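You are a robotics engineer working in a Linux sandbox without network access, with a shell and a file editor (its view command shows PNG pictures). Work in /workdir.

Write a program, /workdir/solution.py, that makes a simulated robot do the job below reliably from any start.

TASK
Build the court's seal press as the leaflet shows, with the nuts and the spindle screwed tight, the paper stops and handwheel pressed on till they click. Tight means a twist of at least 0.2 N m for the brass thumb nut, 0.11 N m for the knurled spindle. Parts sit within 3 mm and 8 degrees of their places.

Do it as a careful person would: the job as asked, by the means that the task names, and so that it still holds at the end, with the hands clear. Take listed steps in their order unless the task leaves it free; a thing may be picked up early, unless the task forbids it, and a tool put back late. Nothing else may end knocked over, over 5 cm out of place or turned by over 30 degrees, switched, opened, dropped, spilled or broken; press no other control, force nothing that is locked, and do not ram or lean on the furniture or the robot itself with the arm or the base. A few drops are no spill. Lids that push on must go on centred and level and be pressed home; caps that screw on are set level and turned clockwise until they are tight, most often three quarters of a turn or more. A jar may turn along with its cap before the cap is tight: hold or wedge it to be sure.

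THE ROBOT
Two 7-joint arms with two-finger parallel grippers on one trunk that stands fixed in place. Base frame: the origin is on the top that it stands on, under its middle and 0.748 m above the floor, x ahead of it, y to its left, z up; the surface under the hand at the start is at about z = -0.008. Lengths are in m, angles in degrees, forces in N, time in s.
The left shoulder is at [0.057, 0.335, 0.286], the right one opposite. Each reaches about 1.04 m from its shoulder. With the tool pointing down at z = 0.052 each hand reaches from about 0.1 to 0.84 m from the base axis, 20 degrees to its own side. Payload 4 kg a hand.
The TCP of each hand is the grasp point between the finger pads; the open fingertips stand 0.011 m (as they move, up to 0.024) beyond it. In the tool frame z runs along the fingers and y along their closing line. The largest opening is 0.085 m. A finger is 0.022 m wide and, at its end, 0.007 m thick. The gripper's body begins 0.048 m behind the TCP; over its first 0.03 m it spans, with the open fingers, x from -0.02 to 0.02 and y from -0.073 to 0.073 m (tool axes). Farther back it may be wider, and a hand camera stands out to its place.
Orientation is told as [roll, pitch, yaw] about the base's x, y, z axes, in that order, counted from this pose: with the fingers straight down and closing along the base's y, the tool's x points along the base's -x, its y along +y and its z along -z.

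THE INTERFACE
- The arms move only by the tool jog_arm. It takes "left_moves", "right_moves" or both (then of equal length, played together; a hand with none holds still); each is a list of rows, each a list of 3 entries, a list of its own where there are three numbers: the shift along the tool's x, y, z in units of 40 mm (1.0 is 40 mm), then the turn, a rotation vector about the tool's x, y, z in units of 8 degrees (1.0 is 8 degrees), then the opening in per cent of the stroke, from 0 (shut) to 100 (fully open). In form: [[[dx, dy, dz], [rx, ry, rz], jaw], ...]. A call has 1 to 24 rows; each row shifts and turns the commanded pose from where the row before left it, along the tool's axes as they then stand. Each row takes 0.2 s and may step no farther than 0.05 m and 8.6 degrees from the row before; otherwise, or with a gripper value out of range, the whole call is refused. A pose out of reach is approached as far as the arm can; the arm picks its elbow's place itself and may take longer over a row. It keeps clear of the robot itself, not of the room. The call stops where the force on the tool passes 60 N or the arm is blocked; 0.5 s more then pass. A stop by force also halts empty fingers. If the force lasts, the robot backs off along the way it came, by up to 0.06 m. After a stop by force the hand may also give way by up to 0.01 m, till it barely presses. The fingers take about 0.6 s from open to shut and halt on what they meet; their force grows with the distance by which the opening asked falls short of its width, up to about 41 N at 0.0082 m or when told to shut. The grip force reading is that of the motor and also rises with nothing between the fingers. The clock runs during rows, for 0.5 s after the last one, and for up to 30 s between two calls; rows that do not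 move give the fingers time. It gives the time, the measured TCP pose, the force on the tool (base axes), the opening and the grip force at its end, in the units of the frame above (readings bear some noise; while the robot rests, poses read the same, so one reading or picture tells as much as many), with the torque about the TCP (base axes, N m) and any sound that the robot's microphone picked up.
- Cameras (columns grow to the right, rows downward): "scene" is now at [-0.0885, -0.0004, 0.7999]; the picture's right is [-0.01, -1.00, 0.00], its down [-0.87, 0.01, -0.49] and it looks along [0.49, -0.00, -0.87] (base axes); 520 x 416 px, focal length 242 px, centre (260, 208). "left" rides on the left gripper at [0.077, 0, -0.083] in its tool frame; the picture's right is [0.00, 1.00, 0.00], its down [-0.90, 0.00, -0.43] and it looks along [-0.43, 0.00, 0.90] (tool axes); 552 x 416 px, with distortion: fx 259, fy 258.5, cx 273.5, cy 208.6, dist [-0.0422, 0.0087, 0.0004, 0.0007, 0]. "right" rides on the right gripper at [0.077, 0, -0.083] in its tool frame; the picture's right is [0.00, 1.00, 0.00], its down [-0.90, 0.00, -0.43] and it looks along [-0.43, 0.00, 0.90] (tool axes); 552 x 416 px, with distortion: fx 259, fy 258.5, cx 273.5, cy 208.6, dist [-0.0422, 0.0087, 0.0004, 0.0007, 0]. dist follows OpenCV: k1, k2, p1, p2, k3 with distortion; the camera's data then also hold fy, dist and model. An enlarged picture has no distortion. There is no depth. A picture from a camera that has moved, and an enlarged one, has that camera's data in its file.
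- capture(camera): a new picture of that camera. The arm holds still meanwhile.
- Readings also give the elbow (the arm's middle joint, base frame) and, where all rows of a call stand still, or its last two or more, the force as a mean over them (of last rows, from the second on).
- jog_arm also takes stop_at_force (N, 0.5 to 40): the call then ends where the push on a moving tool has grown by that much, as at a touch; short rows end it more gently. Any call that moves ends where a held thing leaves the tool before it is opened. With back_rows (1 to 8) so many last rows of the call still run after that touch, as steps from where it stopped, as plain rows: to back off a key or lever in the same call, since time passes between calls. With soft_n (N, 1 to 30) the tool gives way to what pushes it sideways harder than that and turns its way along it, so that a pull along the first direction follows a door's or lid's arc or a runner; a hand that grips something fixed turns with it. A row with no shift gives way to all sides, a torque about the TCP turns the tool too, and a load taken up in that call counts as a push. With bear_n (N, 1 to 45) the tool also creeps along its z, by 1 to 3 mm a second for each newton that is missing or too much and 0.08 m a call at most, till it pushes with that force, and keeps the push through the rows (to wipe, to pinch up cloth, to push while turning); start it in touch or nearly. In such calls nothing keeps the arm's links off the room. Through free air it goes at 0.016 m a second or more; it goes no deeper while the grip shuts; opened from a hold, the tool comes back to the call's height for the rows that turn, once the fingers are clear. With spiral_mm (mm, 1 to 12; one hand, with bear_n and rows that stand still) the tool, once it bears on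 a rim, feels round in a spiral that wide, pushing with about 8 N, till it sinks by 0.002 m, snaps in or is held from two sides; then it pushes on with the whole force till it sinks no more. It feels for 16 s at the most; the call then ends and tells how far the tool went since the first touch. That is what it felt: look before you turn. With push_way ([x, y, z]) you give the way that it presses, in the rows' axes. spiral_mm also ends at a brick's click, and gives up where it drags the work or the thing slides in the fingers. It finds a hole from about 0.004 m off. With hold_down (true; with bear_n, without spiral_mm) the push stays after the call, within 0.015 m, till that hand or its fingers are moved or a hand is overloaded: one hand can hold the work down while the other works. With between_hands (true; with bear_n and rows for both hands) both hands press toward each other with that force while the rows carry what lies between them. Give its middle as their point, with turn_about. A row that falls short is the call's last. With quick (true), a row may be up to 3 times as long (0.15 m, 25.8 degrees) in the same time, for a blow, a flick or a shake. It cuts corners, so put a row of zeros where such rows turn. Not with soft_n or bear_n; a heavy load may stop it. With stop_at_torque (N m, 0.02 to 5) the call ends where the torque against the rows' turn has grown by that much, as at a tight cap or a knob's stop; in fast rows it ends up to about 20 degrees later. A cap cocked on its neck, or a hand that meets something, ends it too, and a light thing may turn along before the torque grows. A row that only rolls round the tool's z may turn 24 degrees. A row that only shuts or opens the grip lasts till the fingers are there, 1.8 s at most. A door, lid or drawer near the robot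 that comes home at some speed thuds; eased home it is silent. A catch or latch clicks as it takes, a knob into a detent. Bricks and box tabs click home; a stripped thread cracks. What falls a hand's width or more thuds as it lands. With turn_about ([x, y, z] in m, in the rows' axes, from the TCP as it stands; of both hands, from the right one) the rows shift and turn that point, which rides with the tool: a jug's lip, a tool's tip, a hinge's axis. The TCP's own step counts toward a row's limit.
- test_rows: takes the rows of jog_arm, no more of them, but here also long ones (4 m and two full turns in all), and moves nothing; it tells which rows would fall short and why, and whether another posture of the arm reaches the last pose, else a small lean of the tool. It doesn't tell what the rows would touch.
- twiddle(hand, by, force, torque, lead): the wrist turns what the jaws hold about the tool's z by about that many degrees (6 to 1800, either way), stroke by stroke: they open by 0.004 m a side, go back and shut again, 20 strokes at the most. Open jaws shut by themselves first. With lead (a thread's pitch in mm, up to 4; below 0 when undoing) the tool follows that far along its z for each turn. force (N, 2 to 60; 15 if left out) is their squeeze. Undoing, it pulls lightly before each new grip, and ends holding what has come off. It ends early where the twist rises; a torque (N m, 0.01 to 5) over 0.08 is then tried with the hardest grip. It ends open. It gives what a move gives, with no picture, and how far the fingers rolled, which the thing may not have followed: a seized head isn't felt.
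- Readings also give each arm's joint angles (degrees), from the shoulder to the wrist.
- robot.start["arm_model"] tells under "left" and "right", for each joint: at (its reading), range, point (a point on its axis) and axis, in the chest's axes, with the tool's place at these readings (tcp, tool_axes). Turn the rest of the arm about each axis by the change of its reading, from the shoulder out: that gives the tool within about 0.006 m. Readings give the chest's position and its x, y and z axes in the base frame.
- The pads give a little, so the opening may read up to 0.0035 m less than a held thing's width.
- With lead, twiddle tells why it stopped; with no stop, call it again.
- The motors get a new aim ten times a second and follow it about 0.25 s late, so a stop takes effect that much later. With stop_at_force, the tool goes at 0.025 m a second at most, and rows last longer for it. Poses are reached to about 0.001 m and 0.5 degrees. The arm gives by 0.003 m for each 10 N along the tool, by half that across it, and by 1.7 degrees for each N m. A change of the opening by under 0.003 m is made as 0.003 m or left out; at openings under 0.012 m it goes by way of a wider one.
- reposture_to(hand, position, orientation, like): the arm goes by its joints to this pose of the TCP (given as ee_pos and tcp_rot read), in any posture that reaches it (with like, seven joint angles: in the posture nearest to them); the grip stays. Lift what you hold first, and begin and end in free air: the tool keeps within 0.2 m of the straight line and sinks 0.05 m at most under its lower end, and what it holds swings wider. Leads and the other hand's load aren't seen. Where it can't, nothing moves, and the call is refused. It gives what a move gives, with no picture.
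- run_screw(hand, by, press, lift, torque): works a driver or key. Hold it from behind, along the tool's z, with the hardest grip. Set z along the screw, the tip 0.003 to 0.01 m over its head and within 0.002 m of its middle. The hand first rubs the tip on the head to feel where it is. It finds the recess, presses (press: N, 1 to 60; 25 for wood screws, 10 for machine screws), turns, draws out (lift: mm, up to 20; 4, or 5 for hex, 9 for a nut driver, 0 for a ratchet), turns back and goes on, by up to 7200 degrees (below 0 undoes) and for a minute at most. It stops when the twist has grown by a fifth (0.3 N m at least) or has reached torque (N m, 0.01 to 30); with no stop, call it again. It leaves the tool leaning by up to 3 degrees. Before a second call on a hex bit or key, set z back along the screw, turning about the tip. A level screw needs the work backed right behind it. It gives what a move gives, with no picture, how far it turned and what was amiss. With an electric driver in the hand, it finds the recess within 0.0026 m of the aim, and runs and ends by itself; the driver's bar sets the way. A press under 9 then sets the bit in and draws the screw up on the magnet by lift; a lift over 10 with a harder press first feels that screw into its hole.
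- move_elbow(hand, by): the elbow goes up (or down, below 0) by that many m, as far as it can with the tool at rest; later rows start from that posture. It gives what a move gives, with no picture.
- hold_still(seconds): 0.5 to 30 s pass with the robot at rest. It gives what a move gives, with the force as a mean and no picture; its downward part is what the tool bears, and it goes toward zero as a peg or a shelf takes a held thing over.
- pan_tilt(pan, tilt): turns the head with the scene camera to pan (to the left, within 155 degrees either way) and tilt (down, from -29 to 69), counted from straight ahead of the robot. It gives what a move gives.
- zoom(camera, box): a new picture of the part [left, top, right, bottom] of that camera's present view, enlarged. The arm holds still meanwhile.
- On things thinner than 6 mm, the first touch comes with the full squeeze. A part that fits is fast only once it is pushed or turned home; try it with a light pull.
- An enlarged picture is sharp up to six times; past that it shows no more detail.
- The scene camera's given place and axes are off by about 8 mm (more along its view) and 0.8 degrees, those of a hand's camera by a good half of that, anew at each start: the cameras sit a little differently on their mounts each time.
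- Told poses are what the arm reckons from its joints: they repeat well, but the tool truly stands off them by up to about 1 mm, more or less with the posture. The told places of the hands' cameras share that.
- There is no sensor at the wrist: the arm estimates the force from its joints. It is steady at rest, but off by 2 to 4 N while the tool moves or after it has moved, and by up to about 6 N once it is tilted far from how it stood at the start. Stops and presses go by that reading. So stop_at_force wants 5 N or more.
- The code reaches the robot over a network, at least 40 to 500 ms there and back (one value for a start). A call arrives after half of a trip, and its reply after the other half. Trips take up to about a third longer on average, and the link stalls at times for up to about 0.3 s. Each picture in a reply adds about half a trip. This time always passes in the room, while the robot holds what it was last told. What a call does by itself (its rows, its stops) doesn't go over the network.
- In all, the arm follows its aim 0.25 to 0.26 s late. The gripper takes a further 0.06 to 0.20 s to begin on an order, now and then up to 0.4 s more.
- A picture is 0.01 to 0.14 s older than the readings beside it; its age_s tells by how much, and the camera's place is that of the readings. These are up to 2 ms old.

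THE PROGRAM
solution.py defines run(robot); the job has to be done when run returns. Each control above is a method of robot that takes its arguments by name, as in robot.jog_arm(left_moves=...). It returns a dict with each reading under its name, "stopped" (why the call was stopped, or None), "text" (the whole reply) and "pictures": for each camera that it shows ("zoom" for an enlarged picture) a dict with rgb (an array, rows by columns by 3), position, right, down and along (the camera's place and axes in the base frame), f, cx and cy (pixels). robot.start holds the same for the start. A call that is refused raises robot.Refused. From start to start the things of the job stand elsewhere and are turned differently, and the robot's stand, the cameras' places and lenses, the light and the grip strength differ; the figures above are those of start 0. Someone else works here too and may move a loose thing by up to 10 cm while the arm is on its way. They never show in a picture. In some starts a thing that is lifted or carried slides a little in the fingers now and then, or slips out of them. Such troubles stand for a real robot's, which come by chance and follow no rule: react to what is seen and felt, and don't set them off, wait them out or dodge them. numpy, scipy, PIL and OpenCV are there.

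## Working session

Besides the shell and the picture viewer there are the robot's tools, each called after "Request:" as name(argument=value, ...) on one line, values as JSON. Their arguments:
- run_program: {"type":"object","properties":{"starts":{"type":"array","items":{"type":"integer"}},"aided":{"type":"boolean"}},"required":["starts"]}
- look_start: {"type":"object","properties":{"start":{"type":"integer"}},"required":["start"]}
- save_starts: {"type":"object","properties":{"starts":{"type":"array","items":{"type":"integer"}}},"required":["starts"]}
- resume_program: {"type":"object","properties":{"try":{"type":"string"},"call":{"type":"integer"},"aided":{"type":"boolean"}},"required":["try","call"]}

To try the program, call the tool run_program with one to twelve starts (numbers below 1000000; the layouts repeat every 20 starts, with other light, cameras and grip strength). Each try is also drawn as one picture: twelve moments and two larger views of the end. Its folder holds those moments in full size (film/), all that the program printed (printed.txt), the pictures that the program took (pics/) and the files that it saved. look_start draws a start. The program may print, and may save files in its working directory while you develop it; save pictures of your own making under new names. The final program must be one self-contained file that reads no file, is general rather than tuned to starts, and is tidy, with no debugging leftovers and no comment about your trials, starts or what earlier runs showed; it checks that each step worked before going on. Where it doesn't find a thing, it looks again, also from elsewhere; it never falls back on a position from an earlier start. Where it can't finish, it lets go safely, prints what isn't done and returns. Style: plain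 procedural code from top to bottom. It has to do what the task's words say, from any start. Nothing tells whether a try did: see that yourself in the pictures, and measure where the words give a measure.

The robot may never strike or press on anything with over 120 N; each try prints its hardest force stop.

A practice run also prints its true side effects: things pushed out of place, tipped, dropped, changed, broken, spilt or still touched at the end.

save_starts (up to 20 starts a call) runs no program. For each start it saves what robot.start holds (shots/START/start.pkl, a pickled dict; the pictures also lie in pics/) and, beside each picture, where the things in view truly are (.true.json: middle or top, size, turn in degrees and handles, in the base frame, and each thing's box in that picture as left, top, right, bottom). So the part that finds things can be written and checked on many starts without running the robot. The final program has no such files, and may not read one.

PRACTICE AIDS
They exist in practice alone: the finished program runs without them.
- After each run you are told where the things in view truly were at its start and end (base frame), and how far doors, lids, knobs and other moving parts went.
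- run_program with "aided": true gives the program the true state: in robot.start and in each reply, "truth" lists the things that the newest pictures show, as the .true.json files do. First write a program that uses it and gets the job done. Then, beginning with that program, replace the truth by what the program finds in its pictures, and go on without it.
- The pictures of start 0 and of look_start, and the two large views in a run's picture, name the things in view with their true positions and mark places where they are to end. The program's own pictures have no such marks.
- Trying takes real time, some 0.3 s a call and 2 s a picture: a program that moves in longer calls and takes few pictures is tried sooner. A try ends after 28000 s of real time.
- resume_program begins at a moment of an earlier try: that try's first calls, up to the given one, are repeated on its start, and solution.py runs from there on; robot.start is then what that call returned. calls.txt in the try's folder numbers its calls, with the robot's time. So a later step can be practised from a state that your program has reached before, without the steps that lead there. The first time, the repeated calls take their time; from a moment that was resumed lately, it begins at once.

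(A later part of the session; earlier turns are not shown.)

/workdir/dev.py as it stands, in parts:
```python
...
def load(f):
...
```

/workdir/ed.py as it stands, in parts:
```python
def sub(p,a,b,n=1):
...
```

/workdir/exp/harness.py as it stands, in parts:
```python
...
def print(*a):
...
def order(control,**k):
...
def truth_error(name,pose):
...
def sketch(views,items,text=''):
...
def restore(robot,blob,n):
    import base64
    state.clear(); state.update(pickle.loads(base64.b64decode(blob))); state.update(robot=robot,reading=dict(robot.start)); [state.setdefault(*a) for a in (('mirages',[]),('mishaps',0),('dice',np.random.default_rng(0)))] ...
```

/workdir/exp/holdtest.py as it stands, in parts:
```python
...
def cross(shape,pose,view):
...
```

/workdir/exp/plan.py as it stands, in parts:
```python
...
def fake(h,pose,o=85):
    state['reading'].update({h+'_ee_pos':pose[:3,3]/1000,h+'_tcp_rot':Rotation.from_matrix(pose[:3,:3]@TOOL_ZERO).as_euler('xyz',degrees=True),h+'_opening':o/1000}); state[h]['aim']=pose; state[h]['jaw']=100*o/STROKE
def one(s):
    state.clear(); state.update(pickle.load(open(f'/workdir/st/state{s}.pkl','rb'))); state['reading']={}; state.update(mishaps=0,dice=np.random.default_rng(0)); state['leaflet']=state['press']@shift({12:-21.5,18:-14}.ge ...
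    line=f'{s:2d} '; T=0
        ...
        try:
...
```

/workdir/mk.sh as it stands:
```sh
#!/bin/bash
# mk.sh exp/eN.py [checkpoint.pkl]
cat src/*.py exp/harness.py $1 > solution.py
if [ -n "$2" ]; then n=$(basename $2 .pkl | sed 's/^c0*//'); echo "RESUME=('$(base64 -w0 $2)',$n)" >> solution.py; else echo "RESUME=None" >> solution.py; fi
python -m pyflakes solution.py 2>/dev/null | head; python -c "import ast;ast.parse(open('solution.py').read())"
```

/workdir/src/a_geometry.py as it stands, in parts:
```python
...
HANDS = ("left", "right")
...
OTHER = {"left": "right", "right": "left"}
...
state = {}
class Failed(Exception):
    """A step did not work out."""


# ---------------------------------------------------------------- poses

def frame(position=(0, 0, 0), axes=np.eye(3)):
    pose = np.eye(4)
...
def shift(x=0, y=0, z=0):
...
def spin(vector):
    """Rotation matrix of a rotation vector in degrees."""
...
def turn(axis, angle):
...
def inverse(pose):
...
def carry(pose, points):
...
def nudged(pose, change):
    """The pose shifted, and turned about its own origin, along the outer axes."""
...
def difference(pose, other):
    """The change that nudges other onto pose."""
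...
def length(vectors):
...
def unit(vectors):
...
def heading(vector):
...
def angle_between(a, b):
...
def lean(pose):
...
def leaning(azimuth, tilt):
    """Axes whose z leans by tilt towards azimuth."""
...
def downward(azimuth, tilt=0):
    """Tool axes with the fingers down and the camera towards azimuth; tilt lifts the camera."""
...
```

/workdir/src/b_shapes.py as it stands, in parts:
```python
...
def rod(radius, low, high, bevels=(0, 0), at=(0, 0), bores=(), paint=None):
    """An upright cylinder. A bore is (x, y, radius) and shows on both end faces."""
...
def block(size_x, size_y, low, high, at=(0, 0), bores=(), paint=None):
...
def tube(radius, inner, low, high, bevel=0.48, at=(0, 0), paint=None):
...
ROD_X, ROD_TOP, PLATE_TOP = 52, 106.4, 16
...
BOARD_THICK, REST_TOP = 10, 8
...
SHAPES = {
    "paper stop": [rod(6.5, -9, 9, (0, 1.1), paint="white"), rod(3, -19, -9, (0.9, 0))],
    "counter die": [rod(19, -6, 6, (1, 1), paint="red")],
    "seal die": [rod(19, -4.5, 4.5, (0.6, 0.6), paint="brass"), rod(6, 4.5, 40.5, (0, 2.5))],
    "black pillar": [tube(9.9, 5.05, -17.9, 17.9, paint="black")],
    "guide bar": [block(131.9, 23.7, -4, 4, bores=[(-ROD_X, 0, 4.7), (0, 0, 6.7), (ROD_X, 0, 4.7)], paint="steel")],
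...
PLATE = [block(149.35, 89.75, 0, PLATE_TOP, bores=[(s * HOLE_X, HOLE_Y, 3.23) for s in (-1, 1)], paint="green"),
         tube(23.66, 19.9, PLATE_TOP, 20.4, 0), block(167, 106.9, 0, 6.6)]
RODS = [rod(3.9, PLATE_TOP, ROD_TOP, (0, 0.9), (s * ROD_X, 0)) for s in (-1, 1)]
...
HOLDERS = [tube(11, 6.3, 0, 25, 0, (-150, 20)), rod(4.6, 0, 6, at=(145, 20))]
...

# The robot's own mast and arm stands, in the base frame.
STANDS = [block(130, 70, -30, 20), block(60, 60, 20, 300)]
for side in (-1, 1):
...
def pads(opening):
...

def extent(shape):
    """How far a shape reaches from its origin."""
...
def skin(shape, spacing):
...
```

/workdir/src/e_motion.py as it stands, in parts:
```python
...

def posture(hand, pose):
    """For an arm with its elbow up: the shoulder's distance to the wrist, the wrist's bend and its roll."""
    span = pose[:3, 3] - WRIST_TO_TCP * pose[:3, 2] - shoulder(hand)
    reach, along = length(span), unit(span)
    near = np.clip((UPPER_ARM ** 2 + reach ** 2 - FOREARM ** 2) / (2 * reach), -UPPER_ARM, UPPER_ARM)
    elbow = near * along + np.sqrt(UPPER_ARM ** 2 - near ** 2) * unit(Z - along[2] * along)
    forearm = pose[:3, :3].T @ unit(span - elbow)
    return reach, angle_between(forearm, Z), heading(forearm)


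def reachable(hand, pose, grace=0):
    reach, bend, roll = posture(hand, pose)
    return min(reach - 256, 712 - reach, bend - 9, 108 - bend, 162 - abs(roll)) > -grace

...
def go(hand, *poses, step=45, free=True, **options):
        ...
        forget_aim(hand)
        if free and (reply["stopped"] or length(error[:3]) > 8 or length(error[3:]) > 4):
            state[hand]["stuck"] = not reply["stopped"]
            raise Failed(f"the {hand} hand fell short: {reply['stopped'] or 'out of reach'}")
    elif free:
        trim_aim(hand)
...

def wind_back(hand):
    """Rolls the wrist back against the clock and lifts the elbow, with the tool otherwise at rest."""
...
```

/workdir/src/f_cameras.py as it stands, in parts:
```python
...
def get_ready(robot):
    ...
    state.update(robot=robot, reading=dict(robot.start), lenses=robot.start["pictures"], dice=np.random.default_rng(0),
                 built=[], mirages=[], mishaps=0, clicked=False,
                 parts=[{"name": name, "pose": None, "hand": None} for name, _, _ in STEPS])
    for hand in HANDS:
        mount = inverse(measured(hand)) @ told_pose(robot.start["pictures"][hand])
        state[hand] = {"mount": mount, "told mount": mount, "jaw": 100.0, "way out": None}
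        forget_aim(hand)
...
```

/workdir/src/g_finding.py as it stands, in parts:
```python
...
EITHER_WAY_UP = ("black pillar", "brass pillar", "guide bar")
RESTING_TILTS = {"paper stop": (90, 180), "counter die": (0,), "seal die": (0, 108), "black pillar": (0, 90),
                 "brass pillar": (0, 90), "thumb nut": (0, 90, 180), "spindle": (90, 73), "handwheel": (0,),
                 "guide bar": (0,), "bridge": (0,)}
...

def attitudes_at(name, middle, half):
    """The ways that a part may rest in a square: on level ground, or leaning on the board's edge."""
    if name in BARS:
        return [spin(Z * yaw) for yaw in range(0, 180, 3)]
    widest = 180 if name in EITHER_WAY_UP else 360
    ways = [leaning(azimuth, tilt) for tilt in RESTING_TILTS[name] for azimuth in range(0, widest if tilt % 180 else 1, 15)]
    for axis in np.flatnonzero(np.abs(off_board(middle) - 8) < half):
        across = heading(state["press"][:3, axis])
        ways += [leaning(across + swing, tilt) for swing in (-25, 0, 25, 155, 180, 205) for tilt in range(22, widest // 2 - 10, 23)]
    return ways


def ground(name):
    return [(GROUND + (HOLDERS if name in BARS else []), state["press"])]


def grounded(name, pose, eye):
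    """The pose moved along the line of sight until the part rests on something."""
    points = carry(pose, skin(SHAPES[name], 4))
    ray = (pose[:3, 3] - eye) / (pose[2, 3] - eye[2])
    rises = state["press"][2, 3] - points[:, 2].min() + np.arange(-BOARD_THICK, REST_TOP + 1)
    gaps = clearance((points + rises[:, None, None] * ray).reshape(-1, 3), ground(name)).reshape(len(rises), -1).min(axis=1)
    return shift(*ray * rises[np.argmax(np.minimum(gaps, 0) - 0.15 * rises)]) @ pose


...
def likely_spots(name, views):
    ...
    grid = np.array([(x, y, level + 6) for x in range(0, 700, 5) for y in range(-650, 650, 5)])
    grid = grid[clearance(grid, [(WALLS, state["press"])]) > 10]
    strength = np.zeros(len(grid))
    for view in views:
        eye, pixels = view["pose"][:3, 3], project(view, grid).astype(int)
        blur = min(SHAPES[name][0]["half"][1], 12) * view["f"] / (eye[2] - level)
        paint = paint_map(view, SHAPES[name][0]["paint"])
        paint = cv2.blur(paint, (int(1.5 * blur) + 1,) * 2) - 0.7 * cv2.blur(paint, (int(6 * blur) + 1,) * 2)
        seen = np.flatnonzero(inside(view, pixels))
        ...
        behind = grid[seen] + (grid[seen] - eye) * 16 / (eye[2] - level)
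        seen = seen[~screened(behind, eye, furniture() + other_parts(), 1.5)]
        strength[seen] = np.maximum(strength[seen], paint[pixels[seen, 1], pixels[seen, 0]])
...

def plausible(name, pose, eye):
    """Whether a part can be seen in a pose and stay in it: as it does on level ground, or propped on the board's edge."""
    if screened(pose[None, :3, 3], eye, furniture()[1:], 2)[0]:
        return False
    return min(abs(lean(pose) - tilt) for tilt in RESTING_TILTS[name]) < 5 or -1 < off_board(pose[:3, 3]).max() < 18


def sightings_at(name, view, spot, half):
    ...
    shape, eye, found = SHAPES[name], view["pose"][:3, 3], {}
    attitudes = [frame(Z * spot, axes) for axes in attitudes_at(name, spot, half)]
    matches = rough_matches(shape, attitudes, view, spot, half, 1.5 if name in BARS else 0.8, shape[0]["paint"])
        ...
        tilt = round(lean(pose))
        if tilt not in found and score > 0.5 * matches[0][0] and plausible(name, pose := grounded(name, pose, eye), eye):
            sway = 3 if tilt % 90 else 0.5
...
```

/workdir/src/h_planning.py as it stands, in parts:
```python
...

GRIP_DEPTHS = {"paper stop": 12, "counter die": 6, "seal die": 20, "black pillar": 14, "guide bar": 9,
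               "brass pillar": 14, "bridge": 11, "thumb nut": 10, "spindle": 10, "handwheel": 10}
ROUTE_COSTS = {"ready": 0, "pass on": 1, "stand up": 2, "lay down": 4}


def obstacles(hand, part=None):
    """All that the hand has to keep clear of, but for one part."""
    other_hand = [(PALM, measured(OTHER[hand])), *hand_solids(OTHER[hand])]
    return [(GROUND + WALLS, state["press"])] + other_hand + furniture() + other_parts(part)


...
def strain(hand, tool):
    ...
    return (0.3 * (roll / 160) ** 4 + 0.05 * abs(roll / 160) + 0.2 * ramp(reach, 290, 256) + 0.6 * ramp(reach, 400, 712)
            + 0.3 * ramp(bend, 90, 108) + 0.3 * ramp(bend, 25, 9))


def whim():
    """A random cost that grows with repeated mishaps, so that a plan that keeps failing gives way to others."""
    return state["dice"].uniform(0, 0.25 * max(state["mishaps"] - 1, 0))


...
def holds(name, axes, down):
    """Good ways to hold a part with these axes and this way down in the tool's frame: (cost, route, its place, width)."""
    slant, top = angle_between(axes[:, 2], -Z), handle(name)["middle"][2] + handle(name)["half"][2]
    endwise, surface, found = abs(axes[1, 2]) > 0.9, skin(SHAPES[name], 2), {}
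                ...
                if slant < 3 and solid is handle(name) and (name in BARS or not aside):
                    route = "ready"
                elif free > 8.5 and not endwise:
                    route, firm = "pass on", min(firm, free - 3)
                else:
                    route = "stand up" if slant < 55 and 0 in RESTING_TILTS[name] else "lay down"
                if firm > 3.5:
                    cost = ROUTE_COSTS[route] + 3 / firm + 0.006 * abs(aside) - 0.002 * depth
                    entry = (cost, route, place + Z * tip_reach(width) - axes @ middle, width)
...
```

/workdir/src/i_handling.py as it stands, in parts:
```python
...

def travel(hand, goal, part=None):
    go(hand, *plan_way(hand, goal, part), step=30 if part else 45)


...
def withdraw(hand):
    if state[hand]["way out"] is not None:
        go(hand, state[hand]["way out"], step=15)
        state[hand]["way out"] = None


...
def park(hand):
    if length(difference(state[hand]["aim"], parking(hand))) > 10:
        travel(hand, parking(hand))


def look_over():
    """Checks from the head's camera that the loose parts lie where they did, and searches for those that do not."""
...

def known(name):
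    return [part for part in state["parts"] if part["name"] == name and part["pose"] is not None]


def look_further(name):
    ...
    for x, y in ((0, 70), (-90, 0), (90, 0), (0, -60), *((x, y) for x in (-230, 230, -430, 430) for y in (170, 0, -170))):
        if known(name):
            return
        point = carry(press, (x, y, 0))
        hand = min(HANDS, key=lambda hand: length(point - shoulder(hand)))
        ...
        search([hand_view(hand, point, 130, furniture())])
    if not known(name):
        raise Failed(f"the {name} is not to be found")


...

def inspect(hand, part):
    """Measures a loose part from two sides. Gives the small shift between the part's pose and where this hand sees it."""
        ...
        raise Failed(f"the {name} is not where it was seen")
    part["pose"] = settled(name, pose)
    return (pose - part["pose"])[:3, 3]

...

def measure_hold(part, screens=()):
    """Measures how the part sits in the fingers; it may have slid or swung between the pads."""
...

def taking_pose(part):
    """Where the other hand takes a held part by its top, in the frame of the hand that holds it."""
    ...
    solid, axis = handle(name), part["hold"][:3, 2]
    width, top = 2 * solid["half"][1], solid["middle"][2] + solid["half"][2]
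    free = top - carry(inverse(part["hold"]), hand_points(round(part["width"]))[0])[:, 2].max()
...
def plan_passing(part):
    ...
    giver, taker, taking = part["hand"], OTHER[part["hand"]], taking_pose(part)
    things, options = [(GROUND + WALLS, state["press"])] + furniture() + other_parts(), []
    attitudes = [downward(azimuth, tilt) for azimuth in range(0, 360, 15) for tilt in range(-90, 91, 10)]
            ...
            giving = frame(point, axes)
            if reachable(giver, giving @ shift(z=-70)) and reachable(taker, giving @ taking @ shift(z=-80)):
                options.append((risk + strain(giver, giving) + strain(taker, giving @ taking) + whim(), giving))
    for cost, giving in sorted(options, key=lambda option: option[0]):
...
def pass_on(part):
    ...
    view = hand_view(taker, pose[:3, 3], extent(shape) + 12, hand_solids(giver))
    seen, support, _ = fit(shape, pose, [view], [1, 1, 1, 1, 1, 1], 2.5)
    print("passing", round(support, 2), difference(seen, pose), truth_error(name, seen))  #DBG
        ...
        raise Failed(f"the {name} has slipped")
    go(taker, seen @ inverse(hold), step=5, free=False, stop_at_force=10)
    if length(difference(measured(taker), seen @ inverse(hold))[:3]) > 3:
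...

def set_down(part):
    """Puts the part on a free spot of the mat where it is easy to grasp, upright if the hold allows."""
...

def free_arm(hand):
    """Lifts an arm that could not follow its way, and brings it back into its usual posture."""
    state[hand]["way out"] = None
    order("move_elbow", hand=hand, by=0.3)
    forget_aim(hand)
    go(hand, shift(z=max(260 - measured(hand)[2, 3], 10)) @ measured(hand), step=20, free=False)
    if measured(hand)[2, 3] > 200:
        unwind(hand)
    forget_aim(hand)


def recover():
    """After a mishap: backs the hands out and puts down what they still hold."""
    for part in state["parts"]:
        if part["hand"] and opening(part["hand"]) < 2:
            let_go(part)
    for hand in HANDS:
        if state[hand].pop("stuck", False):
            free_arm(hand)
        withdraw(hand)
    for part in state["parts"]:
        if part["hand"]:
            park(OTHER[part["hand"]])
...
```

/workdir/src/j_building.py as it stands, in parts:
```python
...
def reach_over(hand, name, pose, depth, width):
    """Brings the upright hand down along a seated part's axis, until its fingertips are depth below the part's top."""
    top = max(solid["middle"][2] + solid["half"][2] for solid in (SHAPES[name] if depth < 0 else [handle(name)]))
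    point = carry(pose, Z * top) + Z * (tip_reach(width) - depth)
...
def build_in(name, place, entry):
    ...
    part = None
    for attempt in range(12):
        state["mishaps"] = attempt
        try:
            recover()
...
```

View /workdir/v/a.png

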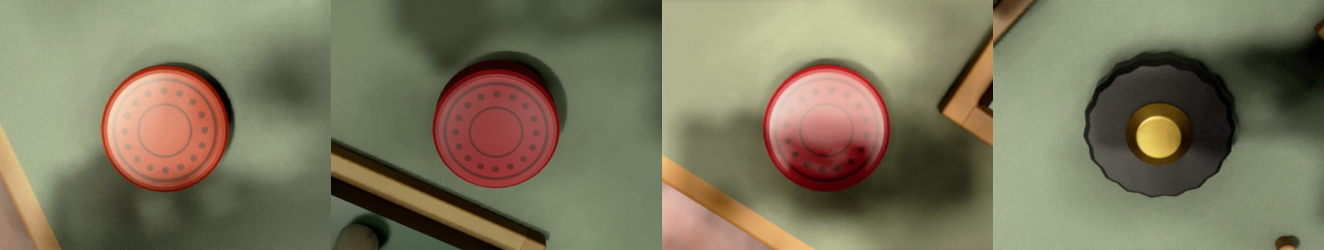

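```bash
cd /workdir && grep -l "no room to fit" runs/022*/out.txt; cat > exp/t.py <<'EOF'
from exp.plan import *
for run,k in (('022_start21',252),('022_start34',390)):
    d='runs/'+run; cs=[f for f in sorted(glob.glob(d+'/c0*.pkl')) if int(f[-8:-4])<k]
    state.clear(); state.update(pickle.load(open(cs[-1],'rb'))); state['reading']={}
    for h in HANDS: fake(h,parking(h))
    D=pickle.load(open(f'{d}/k{k:04d}.pkl','rb')); hold=inverse(D['views'][0]['tool'])@D['items'][0][1]; print(hold[:3].round(2).tolist(),len(state['parts']),state['press'][:3,3])
    place=STEPS[14-len(state['parts'])][1]
    for p in state['parts']:
        if p['name']=='black pillar': p['pose']=None
    for h in HANDS:
        o=[]
        for a in range(0,360,15):
            tool=nudged(state['press']@shift(*place),np.r_[0,0,0,Z*a])@inverse(hold)
            o.append((round(heading(tool[:3,0])),round(float(strain(h,tool)),1),round(float(room(tool,27.8,obstacles(h))),1)))
        print(h,place,' '.join(f'{a}:{b}/{c}' for a,b,c in sorted(o)))
EOF
PYTHONPATH=$PYTHONPATH:. python exp/t.py
```

```text
runs/022_start30/out.txt
runs/022_start34/out.txt
[[-0.86, 0.5, 0.02, -3.77], [0.5, 0.86, -0.0, 0.94], [-0.01, 0.01, -1.0, 154.42]] 9 [299.7216   4.2445   0.1287]
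left (52, 0, 34) -172:0.3/16.0 -157:0.3/16.0 -142:0.2/16.0 -127:0.2/16.0 -112:0.2/16.0 -97:0.2/16.0 -82:0.2/16.0 -67:0.2/16.0 -52:0.2/16.0 -37:0.2/16.0 -22:0.2/16.0 -7:0.2/16.0 8:0.2/16.0 23:0.2/16.0 38:0.3/16.0 53:0.3/16.0 68:0.3/16.0 83:0.4/16.0 98:0.5/16.0 113:inf/16.0 128:inf/16.0 143:0.5/16.0 158:0.4/16.0 173:0.4/16.0
right (52, 0, 34) -172:0.3/16.0 -157:0.4/16.0 -142:inf/16.0 -127:inf/16.0 -112:inf/16.0 -97:0.3/16.0 -82:0.2/16.0 -67:0.2/16.0 -52:0.1/16.0 -37:0.1/16.0 -22:0.1/16.0 -7:0.1/16.0 8:0.1/16.0 23:0.1/16.0 38:0.1/16.0 53:0.0/16.0 68:0.1/16.0 83:0.1/16.0 98:0.1/16.0 113:0.1/16.0 128:0.1/16.0 143:0.1/16.0 158:0.2/16.0 173:0.2/16.0
[[-0.26, -0.97, 0.01, -0.17], [-0.97, 0.26, 0.0, -0.01], [-0.0, -0.01, -1.0, 27.29]] 9 [327.6706  10.0621   8.0359]
left (52, 0, 34) -173:0.3/-0.7 -158:0.2/-0.7 -143:0.2/-0.7 -128:0.2/-0.7 -113:0.2/-0.7 -98:0.2/-0.7 -83:0.1/-0.7 -68:0.1/-0.7 -53:0.1/-0.7 -38:0.1/-0.7 -23:0.2/-0.7 -8:0.2/-0.7 7:0.2/-0.7 22:0.2/-0.7 37:0.2/-0.7 52:0.2/-0.7 67:0.3/-0.7 82:0.3/-0.7 97:0.4/-0.7 112:inf/-0.7 127:inf/-0.7 142:inf/-0.7 157:0.4/-0.7 172:0.3/-0.7
right (52, 0, 34) -173:0.2/-0.7 -158:0.3/-0.7 -143:inf/-0.7 -128:inf/-0.7 -113:0.4/-0.7 -98:0.3/-0.7 -83:0.2/-0.7 -68:0.1/-0.7 -53:0.1/-0.7 -38:0.1/-0.7 -23:0.1/-0.7 -8:0.0/-0.7 7:0.0/-0.7 22:0.0/-0.7 37:0.0/-0.7 52:0.0/-0.7 67:0.0/-0.7 82:0.0/-0.7 97:0.0/-0.7 112:0.0/-0.7 127:0.1/-0.7 142:0.1/-0.7 157:0.1/-0.7 172:0.2/-0.7
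```

```bash
cd /workdir && mkdir -p bak && cp -r src bak/src_022 && cat > /tmp/e.py <<'EOF'
import sys; sys.path.insert(0,'/workdir')
from ed import sub
sub('a','''    """A step did not work out."""
''','''    """A step did not work out."""


class Stuck(Failed):
    """An arm cannot get on from the posture that it is in."""
''')
sub('b','''tube(23.66, 19.9, PLATE_TOP, 20.4, 0), block(167, 106.9, 0, 6.6)]''','''tube(23.66, 19.9, PLATE_TOP, 20.4, 0), block(167, 106.9, 0, 6.6, paint="wood")]''')
sub('b','''# The robot's own mast and arm stands, in the base frame.
''','''# The robot's own foot and arm stands, and the room that its mast and head take, in the base frame.
MAST = [block(190, 170, 0, 900, (-45, 0))]
''')
# ---- motion
sub('e','''def posture(hand, pose):
    """For an arm with its elbow up: the shoulder's distance to the wrist, the wrist's bend and its roll."""
    span = pose[:3, 3] - WRIST_TO_TCP * pose[:3, 2] - shoulder(hand)
    reach, along = length(span), unit(span)
    near = np.clip((UPPER_ARM ** 2 + reach ** 2 - FOREARM ** 2) / (2 * reach), -UPPER_ARM, UPPER_ARM)
    elbow = near * along + np.sqrt(UPPER_ARM ** 2 - near ** 2) * unit(Z - along[2] * along)
    forearm = pose[:3, :3].T @ unit(span - elbow)
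    return reach, angle_between(forearm, Z), heading(forearm)
''','''def elbow(hand):
    return 1000 * np.array(state["reading"][hand + "_elbow"])


def wrist(pose):
    return pose[:3, 3] - WRIST_TO_TCP * pose[:3, 2]


def arm_solids(hand):
    """The whole arm as it now stands, with the gap that the other arm keeps from it, as shapes with poses."""
    joints = [shoulder(hand) * (1, 1, 0), shoulder(hand), elbow(hand), wrist(measured(hand))]
    links = [([rod(80, 0, length(end - start))], frame(start, leaning(heading(end - start), angle_between(unit(end - start), Z))))
             for start, end in zip(joints, joints[1:])]
    return [*links, (PALM, measured(hand)), *hand_solids(hand)]


def highest_elbow(hand, pose):
    span = wrist(pose) - shoulder(hand)
    reach, along = length(span), unit(span)
    near = np.clip((UPPER_ARM ** 2 + reach ** 2 - FOREARM ** 2) / (2 * reach), -UPPER_ARM, UPPER_ARM)
    return shoulder(hand) + near * along + np.sqrt(UPPER_ARM ** 2 - near ** 2) * unit(Z - along[2] * along)


def posture(hand, pose):
    """For an arm with its elbow up: the shoulder's distance to the wrist, the wrist's bend and its roll."""
    forearm = pose[:3, :3].T @ unit(wrist(pose) - highest_elbow(hand, pose))
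    return length(wrist(pose) - shoulder(hand)), angle_between(forearm, Z), heading(forearm)
''')
sub('e','bend - 9,','bend - 18,')
sub('e','''        if free and (reply["stopped"] or length(error[:3]) > 8 or length(error[3:]) > 4):
            state[hand]["stuck"] = not reply["stopped"]
            raise Failed(f"the {hand} hand fell short: {reply['stopped'] or 'out of reach'}")
''','''        if free and reply["stopped"]:
            raise Failed(reply["stopped"])
        if free and (length(error[:3]) > 8 or length(error[3:]) > 4):
            raise Stuck(f"the {hand} arm cannot follow its way")
''')
sub('e','''def wind_back(hand):''','''def lift_elbow(hand):
    order("move_elbow", hand=hand, by=0.3)
    forget_aim(hand)


def wind_back(hand):''')
sub('e','''* 16})
    order("move_elbow", hand=hand, by=0.3)
    forget_aim(hand)
''','''* 16})
    lift_elbow(hand)
''')
sub('f','''built=[], mirages=[], mishaps=0, clicked=False,''','''built=[], mirages=[], clicked=False,''')
sub('f','''"way out": None}''','''"way out": None, "whim": 0}''')
# ---- finding
sub('g','''RESTING_TILTS = {"paper stop": (90, 180), "counter die": (0,), "seal die": (0, 108), "black pillar": (0, 90),
                 "brass pillar": (0, 90), "thumb nut": (0, 90, 180), "spindle": (90, 73), "handwheel": (0,),''',
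'''RESTING_TILTS = {"paper stop": (90, 180), "counter die": (0, 90, 180), "seal die": (0, 108), "black pillar": (0, 90),
                 "brass pillar": (0, 90), "thumb nut": (0, 90, 180), "spindle": (90, 73), "handwheel": (0, 90, 180),''')
sub('g','''def attitudes_at(name, middle, half):
    """The ways that a part may rest in a square: on level ground, or leaning on the board's edge."""
    if name in BARS:
        return [spin(Z * yaw) for yaw in range(0, 180, 3)]
    widest = 180 if name in EITHER_WAY_UP else 360
    ways = [leaning(azimuth, tilt) for tilt in RESTING_TILTS[name] for azimuth in range(0, widest if tilt % 180 else 1, 15)]
    for axis in np.flatnonzero(np.abs(off_board(middle) - 8) < half):
        across = heading(state["press"][:3, axis])
        ways += [leaning(across + swing, tilt) for swing in (-25, 0, 25, 155, 180, 205) for tilt in range(22, widest // 2 - 10, 23)]
    return ways


def ground(name):
    return [(GROUND + (HOLDERS if name in BARS else []), state["press"])]


def grounded(name, pose, eye):
    """The pose moved along the line of sight until the part rests on something."""
    points = carry(pose, skin(SHAPES[name], 4))
    ray = (pose[:3, 3] - eye) / (pose[2, 3] - eye[2])
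    rises = state["press"][2, 3] - points[:, 2].min() + np.arange(-BOARD_THICK, REST_TOP + 1)
    gaps = clearance((points + rises[:, None, None] * ray).reshape(-1, 3), ground(name)).reshape(len(rises), -1).min(axis=1)
    return shift(*ray * rises[np.argmax(np.minimum(gaps, 0) - 0.15 * rises)]) @ pose
''','''def is_close(view):
    """Whether a view is a hand's. These show enough detail to tell a part however it lies."""
    return "tool" in view


def attitudes_at(name, view, middle, half):
    """The ways that a part may rest in a square: on level ground, or leaning, which from afar is tried at the board's edge."""
    if name in BARS:
        return [spin(Z * yaw) for yaw in range(0, 180, 3)]
    widest = 180 if name in EITHER_WAY_UP else 360
    ways = [leaning(azimuth, tilt) for tilt in RESTING_TILTS[name] for azimuth in range(0, widest if tilt % 180 else 1, 15)]
    across = [heading(state["press"][:3, axis]) + swing for swing in (-25, 0, 25, 155, 180, 205)
              for axis in np.flatnonzero(np.abs(off_board(middle) - 8) < half)]
    return ways + [leaning(azimuth, tilt) for azimuth in (range(0, 360, 24) if is_close(view) else across)
                   for tilt in range(22, widest // 2 - 10, 23)]


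def ground(name):
    return [(GROUND + PLATE + state["built"] + (HOLDERS if name in BARS else []), state["press"])]


def grounded(name, pose, eye):
    """The pose moved along the line of sight until the part rests on something and is still in view."""
    points = carry(pose, skin(SHAPES[name], 5))
    ray = (pose[:3, 3] - eye) / (pose[2, 3] - eye[2])
    rises = np.arange(state["press"][2, 3] - BOARD_THICK - points[:, 2].min(), 30)
    gaps = clearance((points + rises[:, None, None] * ray).reshape(-1, 3), ground(name)).reshape(len(rises), -1).min(axis=1)
    behind = screened(pose[:3, 3] + rises[:, None] * ray, eye, ground(name), -2)
    return shift(*ray * rises[np.argmax(np.minimum(gaps, 0) - 0.15 * rises - 20 * behind)]) @ pose
''')
sub('g','''    grid = grid[clearance(grid, [(WALLS, state["press"])]) > 10]
    strength = np.zeros(len(grid))
''','''    grid = grid[clearance(grid, [(WALLS, state["press"])]) > 10]
    for solid in sorted(PLATE + state["built"], key=top_of):
        over = clearance(grid * (1, 1, 0) + Z * (level + solid["middle"][2]), [([solid], state["press"])]) < 0
        grid[over, 2] = level + top_of(solid) + 6
    decoys = [([solid for solid in shape if solid["paint"] in (None, SHAPES[name][0]["paint"])], pose) for shape, pose in furniture()]
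    strength = np.zeros(len(grid))
''')
sub('g','''eye, furniture() + other_parts(), 1.5)]''','''eye, (decoys if is_close(view) else furniture()) + other_parts(), 1.5)]''')
sub('g','''def plausible(name, pose, eye):
    """Whether a part can be seen in a pose and stay in it: as it does on level ground, or propped on the board's edge."""
    if screened(pose[None, :3, 3], eye, furniture()[1:], 2)[0]:
        return False
    return min(abs(lean(pose) - tilt) for tilt in RESTING_TILTS[name]) < 5 or -1 < off_board(pose[:3, 3]).max() < 18
''','''def plausible(name, pose, view):
    """Whether a part can be seen in a pose and stay in it: as it does on level ground, or propped on something."""
    middle = pose[None, :3, 3]
    if screened(middle, view["pose"][:3, 3], furniture()[1:], 2)[0]:
        return False
    propped = -1 < off_board(middle[0]).max() < 18
    propped |= is_close(view) and clearance(middle, furniture() + other_parts(), 50)[0] < extent(SHAPES[name])
    return propped or min(abs(lean(pose) - tilt) for tilt in RESTING_TILTS[name]) < 5
''')
sub('g','attitudes_at(name, spot, half)]','attitudes_at(name, view, spot, half)]')
sub('g','grounded(name, pose, eye), eye):','grounded(name, pose, eye), view):')
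sub('b','''def extent(shape):''','''def top_of(solid):
    return solid["middle"][2] + solid["half"][2]


def extent(shape):''')
# ---- planning
sub('h','"black pillar": 14','"black pillar": 11')
sub('h','''ROUTE_COSTS = {"ready": 0, "pass on": 1, "stand up": 2, "lay down": 4}
''','')
sub('h','''    other_hand = [(PALM, measured(OTHER[hand])), *hand_solids(OTHER[hand])]
    return [(GROUND + WALLS, state["press"])] + other_hand + furniture() + other_parts(part)
''','''    return surroundings(part) + arm_solids(OTHER[hand])
''')
sub('h','''def obstacles(hand, part=None):''','''def surroundings(part=None):
    return [(GROUND + WALLS, state["press"]), (MAST, frame())] + furniture() + other_parts(part)


def obstacles(hand, part=None):''')
sub('h','''            + 0.3 * ramp(bend, 90, 108) + 0.3 * ramp(bend, 25, 9))


def whim():
    """A random cost that grows with repeated mishaps, so that a plan that keeps failing gives way to others."""
    return state["dice"].uniform(0, 0.25 * max(state["mishaps"] - 1, 0))
''','''            + 0.3 * ramp(bend, 90, 108) + 0.4 * ramp(bend, 45, 18) + np.sum(state[hand]["whim"] * (tool[:3, :3] + 1)))


def vary_plans(mishaps):
    """Gives each arm a random liking for some poses, so that a plan that keeps failing gives way to others."""
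    for hand in HANDS:
        state[hand]["whim"] = state["dice"].normal(0, 0.08 * np.clip(mishaps - 1, 0, 6), (3, 3))
''')
sub('h','handle(name)["middle"][2] + handle(name)["half"][2]','top_of(handle(name))')
sub('h','''                    route = "ready"
                elif free > 8.5 and not endwise:
                    route, firm = "pass on", min(firm, free - 3)
                else:
                    route = "stand up" if slant < 55 and 0 in RESTING_TILTS[name] else "lay down"
                if firm > 3.5:
                    cost = ROUTE_COSTS[route] + 3 / firm''','''                    route, cost = "ready", 0
                elif free > 8.5 and not endwise:
                    route, cost, firm = "pass on", 1, min(firm, free - 3)
                else:
                    rest = next((tilt for tilt in RESTING_TILTS[name] if abs(slant - tilt) < 55), 180)
                    route, cost = "set down", 2 + rest / 40 + (rest > 0) * ((slant - rest) / 100) ** 2
                if firm > 3.5:
                    cost += 3 / firm''')
sub('h',' + whim()','',3)
# ---- handling
sub('i','''def travel(hand, goal, part=None):
    go(hand, *plan_way(hand, goal, part), step=30 if part else 45)
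''','''def free_arm(hand):
    """Lifts an arm that cannot get on, and brings it back into its usual posture."""
    lift_elbow(hand)
    go(hand, shift(z=max(260 - measured(hand)[2, 3], 10)) @ measured(hand), step=20, free=False)
    if measured(hand)[2, 3] > 200:
        unwind(hand)
    forget_aim(hand)


def travel(hand, goal, part=None):
    """Moves to a pose in free air, round whatever is in the way, and keeps the elbow up."""
    step = 30 if part else 45
    try:
        go(hand, *plan_way(hand, goal, part), step=step)
    except Stuck:
        print("stuck", hand)  #DBG
        free_arm(hand)
        go(hand, *plan_way(hand, goal, part), step=step)
    if length(elbow(hand) - highest_elbow(hand, goal)) > 110:
        lift_elbow(hand)
        go(hand, goal)
''')
sub('i','''    if state[hand]["way out"] is not None:
        go(hand, state[hand]["way out"], step=15)
        state[hand]["way out"] = None
''','''    way_out, state[hand]["way out"] = state[hand]["way out"], None
    if way_out is not None:
        go(hand, way_out, step=15)
''')
sub('i','''        travel(hand, parking(hand))
''','''        travel(hand, parking(hand))
        if np.abs(np.subtract(state["reading"][hand + "_joint angles"], PARKED_JOINTS)).max() > 60:
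            unwind(hand)
''')
sub('i','''def known(name):
    return [part for part in state["parts"] if part["name"] == name and part["pose"] is not None]
''','''def astray(name):
    return any(part["name"] == name and part["pose"] is None for part in state["parts"])
''')
sub('i','''        if known(name):
            return
        point''','''        if not astray(name):
            return
        point''')
sub('i','''    if not known(name):
        raise Failed(f"the {name} is not to be found")
''','')
sub('i','''def inspect(hand, part):''','''def pattern_shows(pose, view):
    """Above 0 where the view shows the inner ring of the counter die's pattern on the pose's top face."""
    dips = []
    for radius in (6.7, 8.2, 9.7):
        pixels = project(view, carry(pose, circle(Z * top_of(handle("counter die")), radius, 1)[0]))
        dips.append(np.log(cv2.remap(view["rgb"], pixels[None].astype(np.float32), None, cv2.INTER_LINEAR)[..., 0] + 10.0).mean())
    facing = unit(view["pose"][:3, 3] - pose[:3, 3]) @ pose[:3, 2]
    return ramp(facing, 0.1, 0.6) * ((dips[0] + dips[2]) / 2 - dips[1] - 0.025)


def inspect(hand, part):''')
sub('i','''    part["pose"] = settled(name, pose)
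    return (pose''','''    if name == "counter die":
        print("pattern", [round(pattern_shows(pose, view), 3) for view in views])  #DBG
        pose = max(pose, pose @ turn(X, 180), key=lambda way_up: sum(pattern_shows(way_up, view) for view in views))
    part["pose"] = settled(name, pose)
    return (pose''')
s=open('/workdir/src/i_handling.py').read()
a=s.index('def measure_hold'); b=s.index('def taking_pose')
sub('i',s[a:b],'''def crosswise_support(shape, pose, view):
    """The share of a held shape's edges that a hand's view bears out, leaving out those that run along the pads' own."""
    _, pixels, normals, weights = outline(shape, pose, view, 0.5, view["blockers"])
    if len(pixels) < 8:
        return 0.0
    offsets, profiles = edge_profiles(view, pixels, normals, 4)
    weights = weights * normals[:, 1] ** 2 * inside(view, pixels)
    return weights @ (profiles * np.exp(-0.5 * (offsets / 1.5) ** 2)).max(axis=1) / (weights.sum() + 10)


def held_pose(part, tool, view, play):
    """Where a view shows a held part; it may have slid down or swung between the pads."""
    shape, down = SHAPES[part["name"]], unit(-tool[2, :3] * (1, 0, 1))

    def fitted(slide, swing):
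        pose, _, _ = fit(shape, tool @ nudged(part["hold"], np.r_[slide * down, swing * Y]), [view],
                         [1.5 * play, play, 1.5, play, 3, play], 1 + 1.5 * play, axes=tool[:3, :3] @ np.c_[np.cross(Y, down), Y, down])
        change = difference(inverse(tool) @ pose, part["hold"])
        return crosswise_support(shape, pose, view) - 0.012 * length([*change[:3], change[4] / 2]), pose

    support, pose = max((fitted(slide, swing) for slide in range(0, 13, 3) for swing in (0, -8, 8)), key=lambda result: result[0])
    print("hold" if play < 1 else "passing", round(support, 2), difference(inverse(tool) @ pose, part["hold"]), "o", opening(part["hand"]), truth_error(part["name"], pose))  #DBG
    sketch([view], [(shape, pose)], f"{'hold' if play < 1 else 'pass'} {support:.2f}")  #DBG
    if support < 0.22 or not gripped(part):
        raise Failed(f"the {part['name']} has slipped")
    return pose


def measure_hold(part, screens=()):
    hand = part["hand"]
    view = hand_view(hand, (measured(hand) @ part["hold"])[:3, 3], extent(SHAPES[part["name"]]) + 16, screens)
    part["hold"] = inverse(view["tool"]) @ held_pose(part, view["tool"], view, 0.3)


''')
sub('i','solid["middle"][2] + solid["half"][2]','top_of(solid)')
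sub('i','''[(GROUND + WALLS, state["press"])] + furniture() + other_parts(), []''','surroundings(), []')
sub('i',' + whim(), giving',', giving')
a=s.index('    seen, support, _ = fit(shape, pose, [view], [1, 1, 1, 1, 1, 1]'); b=s.index('    go(taker, seen @')
sub('i',s[a:b],'    seen = held_pose(part, measured(giver), view, 1)\n')
a=s.index('def set_down'); b=s.index('def recover')
sub('i',s[a:b],'''def ways_to_rest(part):
    """Yields poses on the ground that the present hold allows: upright first, at last just as the part hangs."""
    tilts, hold = np.arange(-60, 60.1, 0.5), part["hold"]
    leans = np.array([lean(frame(axes=downward(0, tilt)) @ hold) for tilt in tilts])
    best = [np.argmin(np.abs(leans - rest) + 0.03 * np.abs(tilts))
            for rest in RESTING_TILTS[part["name"]] if np.abs(leans - rest).min() < 2]
    tips = carry(inverse(hold), hand_points(round(part["width"]))[0])
    for tilt in (*tilts[best], 0):
        resting = frame(axes=downward(0, tilt) @ hold[:3, :3])
        lowest = min(carry(resting, skin(SHAPES[part["name"]], 2))[:, 2].min(), carry(resting, tips)[:, 2].min() - 0.8)
        yield shift(z=-lowest) @ resting


def set_down(part):
    """Puts the part on a free spot of the mat where it is easy to grasp."""
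    name, hand, press = part["name"], part["hand"], state["press"]
    spots = carry(press, [(x, y, 0) for x in range(-280, 281, 10) for y in range(-90, 91, 10)])
    gaps = clearance(spots + Z * 3, furniture() + other_parts(part), extent(SHAPES[name]) + 30)
    efforts = [strain(hand, frame(spot + Z * 30, downward(heading(spot - shoulder(hand))))) for spot in spots]
    spots = spots[np.argsort(np.array(efforts) - 0.05 * gaps)][:60:4]
    for resting in ways_to_rest(part):
        plans = [plan_pose(hand, part, shift(*spot) @ resting, range(0, 360, 15), part["wide"]) for spot in spots]
        tool = plans[np.argmin([cost + 0.03 * rank for rank, (cost, _) in enumerate(plans)])][1]
        if tool is not None:
            print("set down", tool[:3, 2:].T.ravel(), "lean", round(lean(resting)))  #DBG
            approach(hand, shift(z=60) @ tool, shift(z=14) @ tool, part)
            go(hand, shift(z=-0.3) @ tool, step=2, free=False, stop_at_force=7)
            part.update(pose=settled(name, measured(hand) @ part["hold"]), merit=0.4)
            let_go(part)
            return
    raise Failed(f"there is no room to put the {name} down")


def fetch(name, goal):
    """Brings a part of that name into a hand that holds it from its top."""
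    look_over()
    if astray(name):
        look_further(name)
    parts = [part for part in state["parts"] if part["name"] == name and part["pose"] is not None]
    if not parts:
        raise Failed(f"the {name} is not to be found")
    part = min(parts, key=lambda part: length(part["pose"][:3, 3] - goal) / 300 - part["merit"] + part["tries"] // 3)
    part["tries"] += 1
    for _ in range(4):
        route = pick_up(part)
        if route == "pass on":
            pass_on(part)
        if route != "set down":
            return part
        set_down(part)
    raise Failed(f"the {name} cannot be turned upright")


''')
sub('i','''        if state[hand].pop("stuck", False):
            free_arm(hand)
''','')
sub('f','"pose": None, "hand": None}','"pose": None, "hand": None, "tries": 0}')
sub('j','''    for attempt in range(12):
        state["mishaps"] = attempt
''','''    for mishaps in range(14):
        vary_plans(mishaps)
''')
sub('j','max(solid["middle"][2] + solid["half"][2] for solid in (SHAPES[name] if depth < 0 else [handle(name)]))','max(map(top_of, SHAPES[name])) if depth < 0 else top_of(handle(name))')
sub('exp/plan.py',"state.update(mishaps=0,dice=np.random.default_rng(0))","state.update(dice=np.random.default_rng(0)); vary_plans(0)")
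sub('exp/plan.py',"h+'_opening':o/1000}","h+'_opening':o/1000,h+'_elbow':highest_elbow(h,pose)/1000}")
sub('exp/harness.py',"; _n[0]=n","; _n[0]=n; vary_plans(0); [p.setdefault('tries',0) for p in state['parts']]")
EOF
python /tmp/e.py && ./mk.sh exp/none.py && cat exp/det.py | head -40; time PYTHONPATH=$PYTHONPATH:. python exp/plan.py | sed 's/  */ /g'
```

```text
import os,sys; os.environ['OPENBLAS_NUM_THREADS']='1'
from dev import *
import time
cv2.setNumThreads(1)
source(globals()); G=globals()
def one(a):
    s,f=a
    d=load_survey(G,f); views=d['views']
    seen,sup,_=fit(BOARD+MAT+HOLDERS+PLATE+RODS,state['press'],views,[10,10,10,1,1,1],2)
    for v in views: v['pose']=state['press']@inverse(seen)@v['pose']
    truth=true_things(s,d['truth'])
    state['built']=[]; state['mirages']=[]; state['leaflet']=state['press']@shift({12:-21.5,18:-14}.get(s,0))@LEAFLET_PLACE; state['parts']=[dict(name=n,pose=None) for n in ALL]
    t=time.time(); search(views); t=time.time()-t
    line=f'{s:2d} {t:3.0f}s '
    for n in dict.fromkeys(ALL):
        for p in state['parts']:
            if p['name']==n:
                if p['pose'] is None: line+='LOST '; continue
                e,tr=err(n,p['pose'],truth); L=lean(p['pose']); dt=min(abs(L-tr['tilt']),abs(180-L-tr['tilt']) if n in EITHER_WAY_UP else 999)
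                line+=f"{p['merit']*100:2.0f}"+(f"(e{length(e):.0f},t{dt:.0f})" if length(e)>2.5 or dt>8 else '')+' '
        false=[sc for sc,nm,P in state['found'] if nm==n and length(err(n,P,truth)[0])>12 and not any(p['pose'] is not None and p['merit']>=sc and overlap(nm,P,p['name'],p['pose']) for p in state['parts'])]
        line+=f"[{100*max(false+[0]):2.0f}]| "
    pickle.dump(dict(state),open(f'/tmp/state{s}.pkl','wb'))
    return line
if __name__=='__main__':
    from multiprocessing import Pool
    S=[(s,f) for s,f in surveys(G).items() if len(sys.argv)<2 or str(s) in sys.argv[1:]]
    print(list(dict.fromkeys(ALL)))
    with Pool(2) as p:
        for l in p.imap(one,S): print(l,flush=True)
 0 paps[ 338 -345]:r,pass on,c1.88,t8 paps[438 291]:l,pass on,c1.88,t8 coud[275 122]:r,ready,c0.95,t0 blap[237 329]:r,ready,c0.88,t0 guib[413 217]:l,ready,c0.88,t0 thun[387 366]:l,ready,c0.74,t23 spis[365 169]:l,pass on,c1.47,t15 T=8
 1 paps[264 299]:l,pass on,c1.91,t23 paps[ 247 -260]:l,pass on,c2.00,t7 coud[253 169]:r,ready,c0.94,t0 guib[425 180]:l,ready,c0.83,t0 brap[ 222 -312]:FAIL no clear way [brap 10s] thun[340 328]:l,set down,c2.48,t22 thun[ 432 -263]:l,set down,c2.92,t14 spis[317 215]:l,pass on,c1.59,t23 T=18
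 2 paps[ 359 -457]:r,pass on,c1.79,t8 paps[366 210]:l,set down,c4.64,t23 coud[352 148]:r,ready,c0.99,t0 guib[461 109]:l,ready,c0.84,t0 brap[ 473 -342]:l,pass on,c2.67,t45 thun[ 344 -362]:r,set down,c2.49,t22 thun[371 259]:r,ready,c0.87,t0 spis[377 38]:r,set down,c4.71,t0 T=9
 3 paps[ 341 -200]:r,pass on,c1.82,t23 paps[269 303]:l,pass on,c2.31,t53 coud[380 7]:l,ready,c0.95,t0 blap[327 288]:r,ready,c0.87,t0 guib[376 219]:l,ready,c0.95,t0 brap[ 185 -293]:r,pass on,c1.68,t37 thun[ 274 -294]:l,ready,c0.86,t0 thun[249 346]:l,set down,c2.56,t30 spis[322 142]:r,pass on,c1.75,t45 T=8
 4 paps[ 213 -249]:l,pass on,c1.97,t8 paps[241 382]:l,pass on,c1.93,t23 coud[217 213]:r,ready,c1.00,t0 blap[317 310]:l,pass on,c1.40,t23 guib[355 253]:r,ready,c1.05,t0 spis[267 241]:l,set down,c4.76,t38 T=9
 5 paps[ 334 -269]:r,pass on,c2.00,t7 paps[357 270]:l,pass on,c1.79,t23 coud[225 59]:r,ready,c0.94,t0 blap[246 296]:r,ready,c0.83,t0 blap[ 347 -318]:r,pass on,c1.41,t22 guib[423 185]:l,ready,c0.84,t0 brap[ 459 -281]:r,pass on,c1.83,t0 thun[ 270 -319]:l,ready,c0.90,t0 thun[309 306]:r,ready,c0.90,t0 T=7
 6 paps[ 234 -324]:r,pass on,c2.01,t23 paps[428 318]:l,pass on,c1.81,t15 coud[408 117]:l,ready,c0.95,t0 blap[333 270]:r,ready,c0.84,t0 blap[ 196 -282]:l,ready,c0.80,t0 blap[ 196 -282]:FAIL no clear way [blap 13s] guib[404 219]:l,ready,c0.90,t0 thun[282 301]:r,ready,c0.88,t0 thun[ 342 -288]:l,ready,c0.89,t0 spis[226 210]:l,pass on,c1.53,t38 T=19
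 7 paps[366 286]:l,pass on,c2.08,t15 paps[ 429 -256]:r,set down,c4.86,t0 coud[462 59]:l,ready,c0.95,t0 blap[ 355 -344]:r,pass on,c1.58,t38 guib[426 212]:l,ready,c0.85,t0 thun[ 350 -271]:l,ready,c0.87,t0 spis[ 400 -134]:r,pass on,c1.48,t15 T=7
 8 paps[ 191 -310]:r,set down,c5.19,t45 paps[336 271]:r,pass on,c2.40,t0 coud[217 164]:r,ready,c0.95,t0 guib[357 181]:r,ready,c0.97,t0 thun[ 193 -269]:l,ready,c0.92,t0 thun[ 193 -269]:FAIL no clear way [thun 13s] spis[309 169]:l,pass on,c1.47,t15 T=20
 9 paps[ 244 -395]:r,pass on,c2.04,t23 paps[304 316]:l,set down,c4.77,t38 coud[368 158]:r,ready,c1.02,t0 blap[ 221 -302]:l,ready,c0.82,t0 blap[ 221 -302]:FAIL no clear way [blap 12s] blap[245 292]:r,ready,c0.82,t0 guib[446 151]:l,ready,c0.84,t0 spis[402 86]:l,pass on,c1.45,t8 T=17
10 paps[297 264]:r,pass on,c2.27,t0 paps[ 413 -386]:r,pass on,c1.76,t8 coud[ 392 -154]:r,ready,c0.97,t0 blap[ 210 -413]:r,pass on,c1.50,t30 guib[441 81]:l,ready,c0.87,t0 brap[ 374 -462]:r,pass on,c1.65,t23 thun[ 295 -422]:r,set down,c2.51,t22 thun[504 149]:l,set down,c2.66,t2 spis[393 76]:l,pass on,c1.94,t0 T=8
11 paps[408 301]:l,pass on,c1.78,t8 paps[ 315 -272]:l,pass on,c2.46,t8 coud[354 -82]:l,ready,c0.95,t0 [blap 8s] blap[232 366]:l,pass on,c1.62,t45 blap[232 366]:FAIL no clear way [blap 10s] guib[400 177]:l,ready,c0.87,t0 brap[ 208 -303]:FAIL no clear way [brap 13s] thun[361 264]:r,ready,c0.87,t0 thun[ 273 -323]:r,set down,c2.53,t30 spis[403 32]:r,pass on,c2.05,t23 T=37
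12 paps[288 348]:l,pass on,c1.91,t23 paps[ 237 -318]:l,pass on,c2.09,t0 coud[375 187]:l,ready,c1.02,t0 blap[ 184 -285]:r,pass on,c1.55,t37 guib[423 165]:l,ready,c0.83,t0 brap[ 343 -376]:r,pass on,c1.76,t38 thun[404 319]:l,ready,c0.68,t23 T=7
13 paps[232 322]:l,pass on,c1.98,t23 paps[ 321 -275]:r,pass on,c1.90,t8 coud[369 -19]:r,ready,c0.95,t0 guib[392 184]:l,ready,c0.89,t0 brap[ 351 -363]:r,pass on,c1.72,t38 thun[344 248]:r,ready,c0.83,t0 thun[ 271 -312]:l,ready,c0.89,t0 spis[216 87]:l,set down,c4.68,t15 T=9
14 paps[297 355]:l,set down,c5.57,t23 paps[ 410 -321]:r,pass on,c1.84,t33 coud[238 110]:r,ready,c0.95,t0 blap[175 323]:l,pass on,c1.58,t38 guib[408 211]:l,ready,c0.88,t0 thun[ 342 -260]:l,ready,c0.85,t0 thun[377 326]:l,set down,c2.49,t15 spis[425 102]:l,pass on,c1.45,t8 T=8
15 paps[372 262]:l,pass on,c2.12,t23 paps[ 336 -342]:r,pass on,c1.83,t23 coud[307 157]:r,ready,c0.99,t0 guib[448 132]:l,ready,c0.82,t0 brap[ 288 -365]:r,pass on,c1.60,t22 thun[330 257]:r,ready,c0.83,t0 spis[335 89]:l,pass on,c1.44,t8 T=7
16 paps[ 167 -368]:r,set down,c5.15,t45 paps[373 250]:l,pass on,c1.91,t15 coud[381 20]:l,ready,c0.93,t0 blap[ 152 -275]:r,pass on,c1.57,t37 guib[389 160]:l,ready,c0.86,t0 brap[ 431 -305]:r,pass on,c1.71,t0 thun[ 240 -331]:r,set down,c2.56,t30 thun[259 289]:r,ready,c0.84,t0 spis[347 135]:l,pass on,c1.43,t23 T=7
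17 paps[ 307 -142]:l,pass on,c2.07,t0 paps[309 391]:l,pass on,c1.87,t23 coud[303 279]:r,ready,c1.17,t0 blap[358 352]:l,pass on,c1.40,t15 blap[ 362 -244]:r,pass on,c1.62,t45 blap[ 362 -244]:FAIL no clear way [blap 8s] guib[441 297]:l,ready,c0.87,t0 thun[364 443]:l,ready,c0.77,t42 T=15
18 paps[ 354 -314]:r,pass on,c1.81,t23 paps[252 231]:r,pass on,c2.03,t7 coud[218 114]:r,ready,c0.94,t0 blap[ 317 -261]:l,ready,c0.81,t0 blap[335 252]:r,ready,c0.81,t0 guib[402 164]:l,ready,c0.85,t0 brap[ 203 -273]:FAIL no clear way [brap 14s] thun[ 225 -329]:l,ready,c0.89,t0 thun[ 225 -329]:FAIL no clear way [thun 8s] thun[369 296]:l,set down,c2.48,t15 T=28
19 paps[ 261 -244]:l,pass on,c1.94,t8 paps[313 218]:r,pass on,c2.01,t0 coud[239 115]:r,ready,c0.95,t0 blap[ 186 -302]:r,pass on,c1.55,t37 guib[411 176]:l,ready,c0.85,t0 thun[361 314]:l,set down,c2.50,t23 thun[ 187 -346]:r,ready,c0.99,t43 T=11
real	2m14.979s
user	4m19.247s
sys	0m0.209s
```

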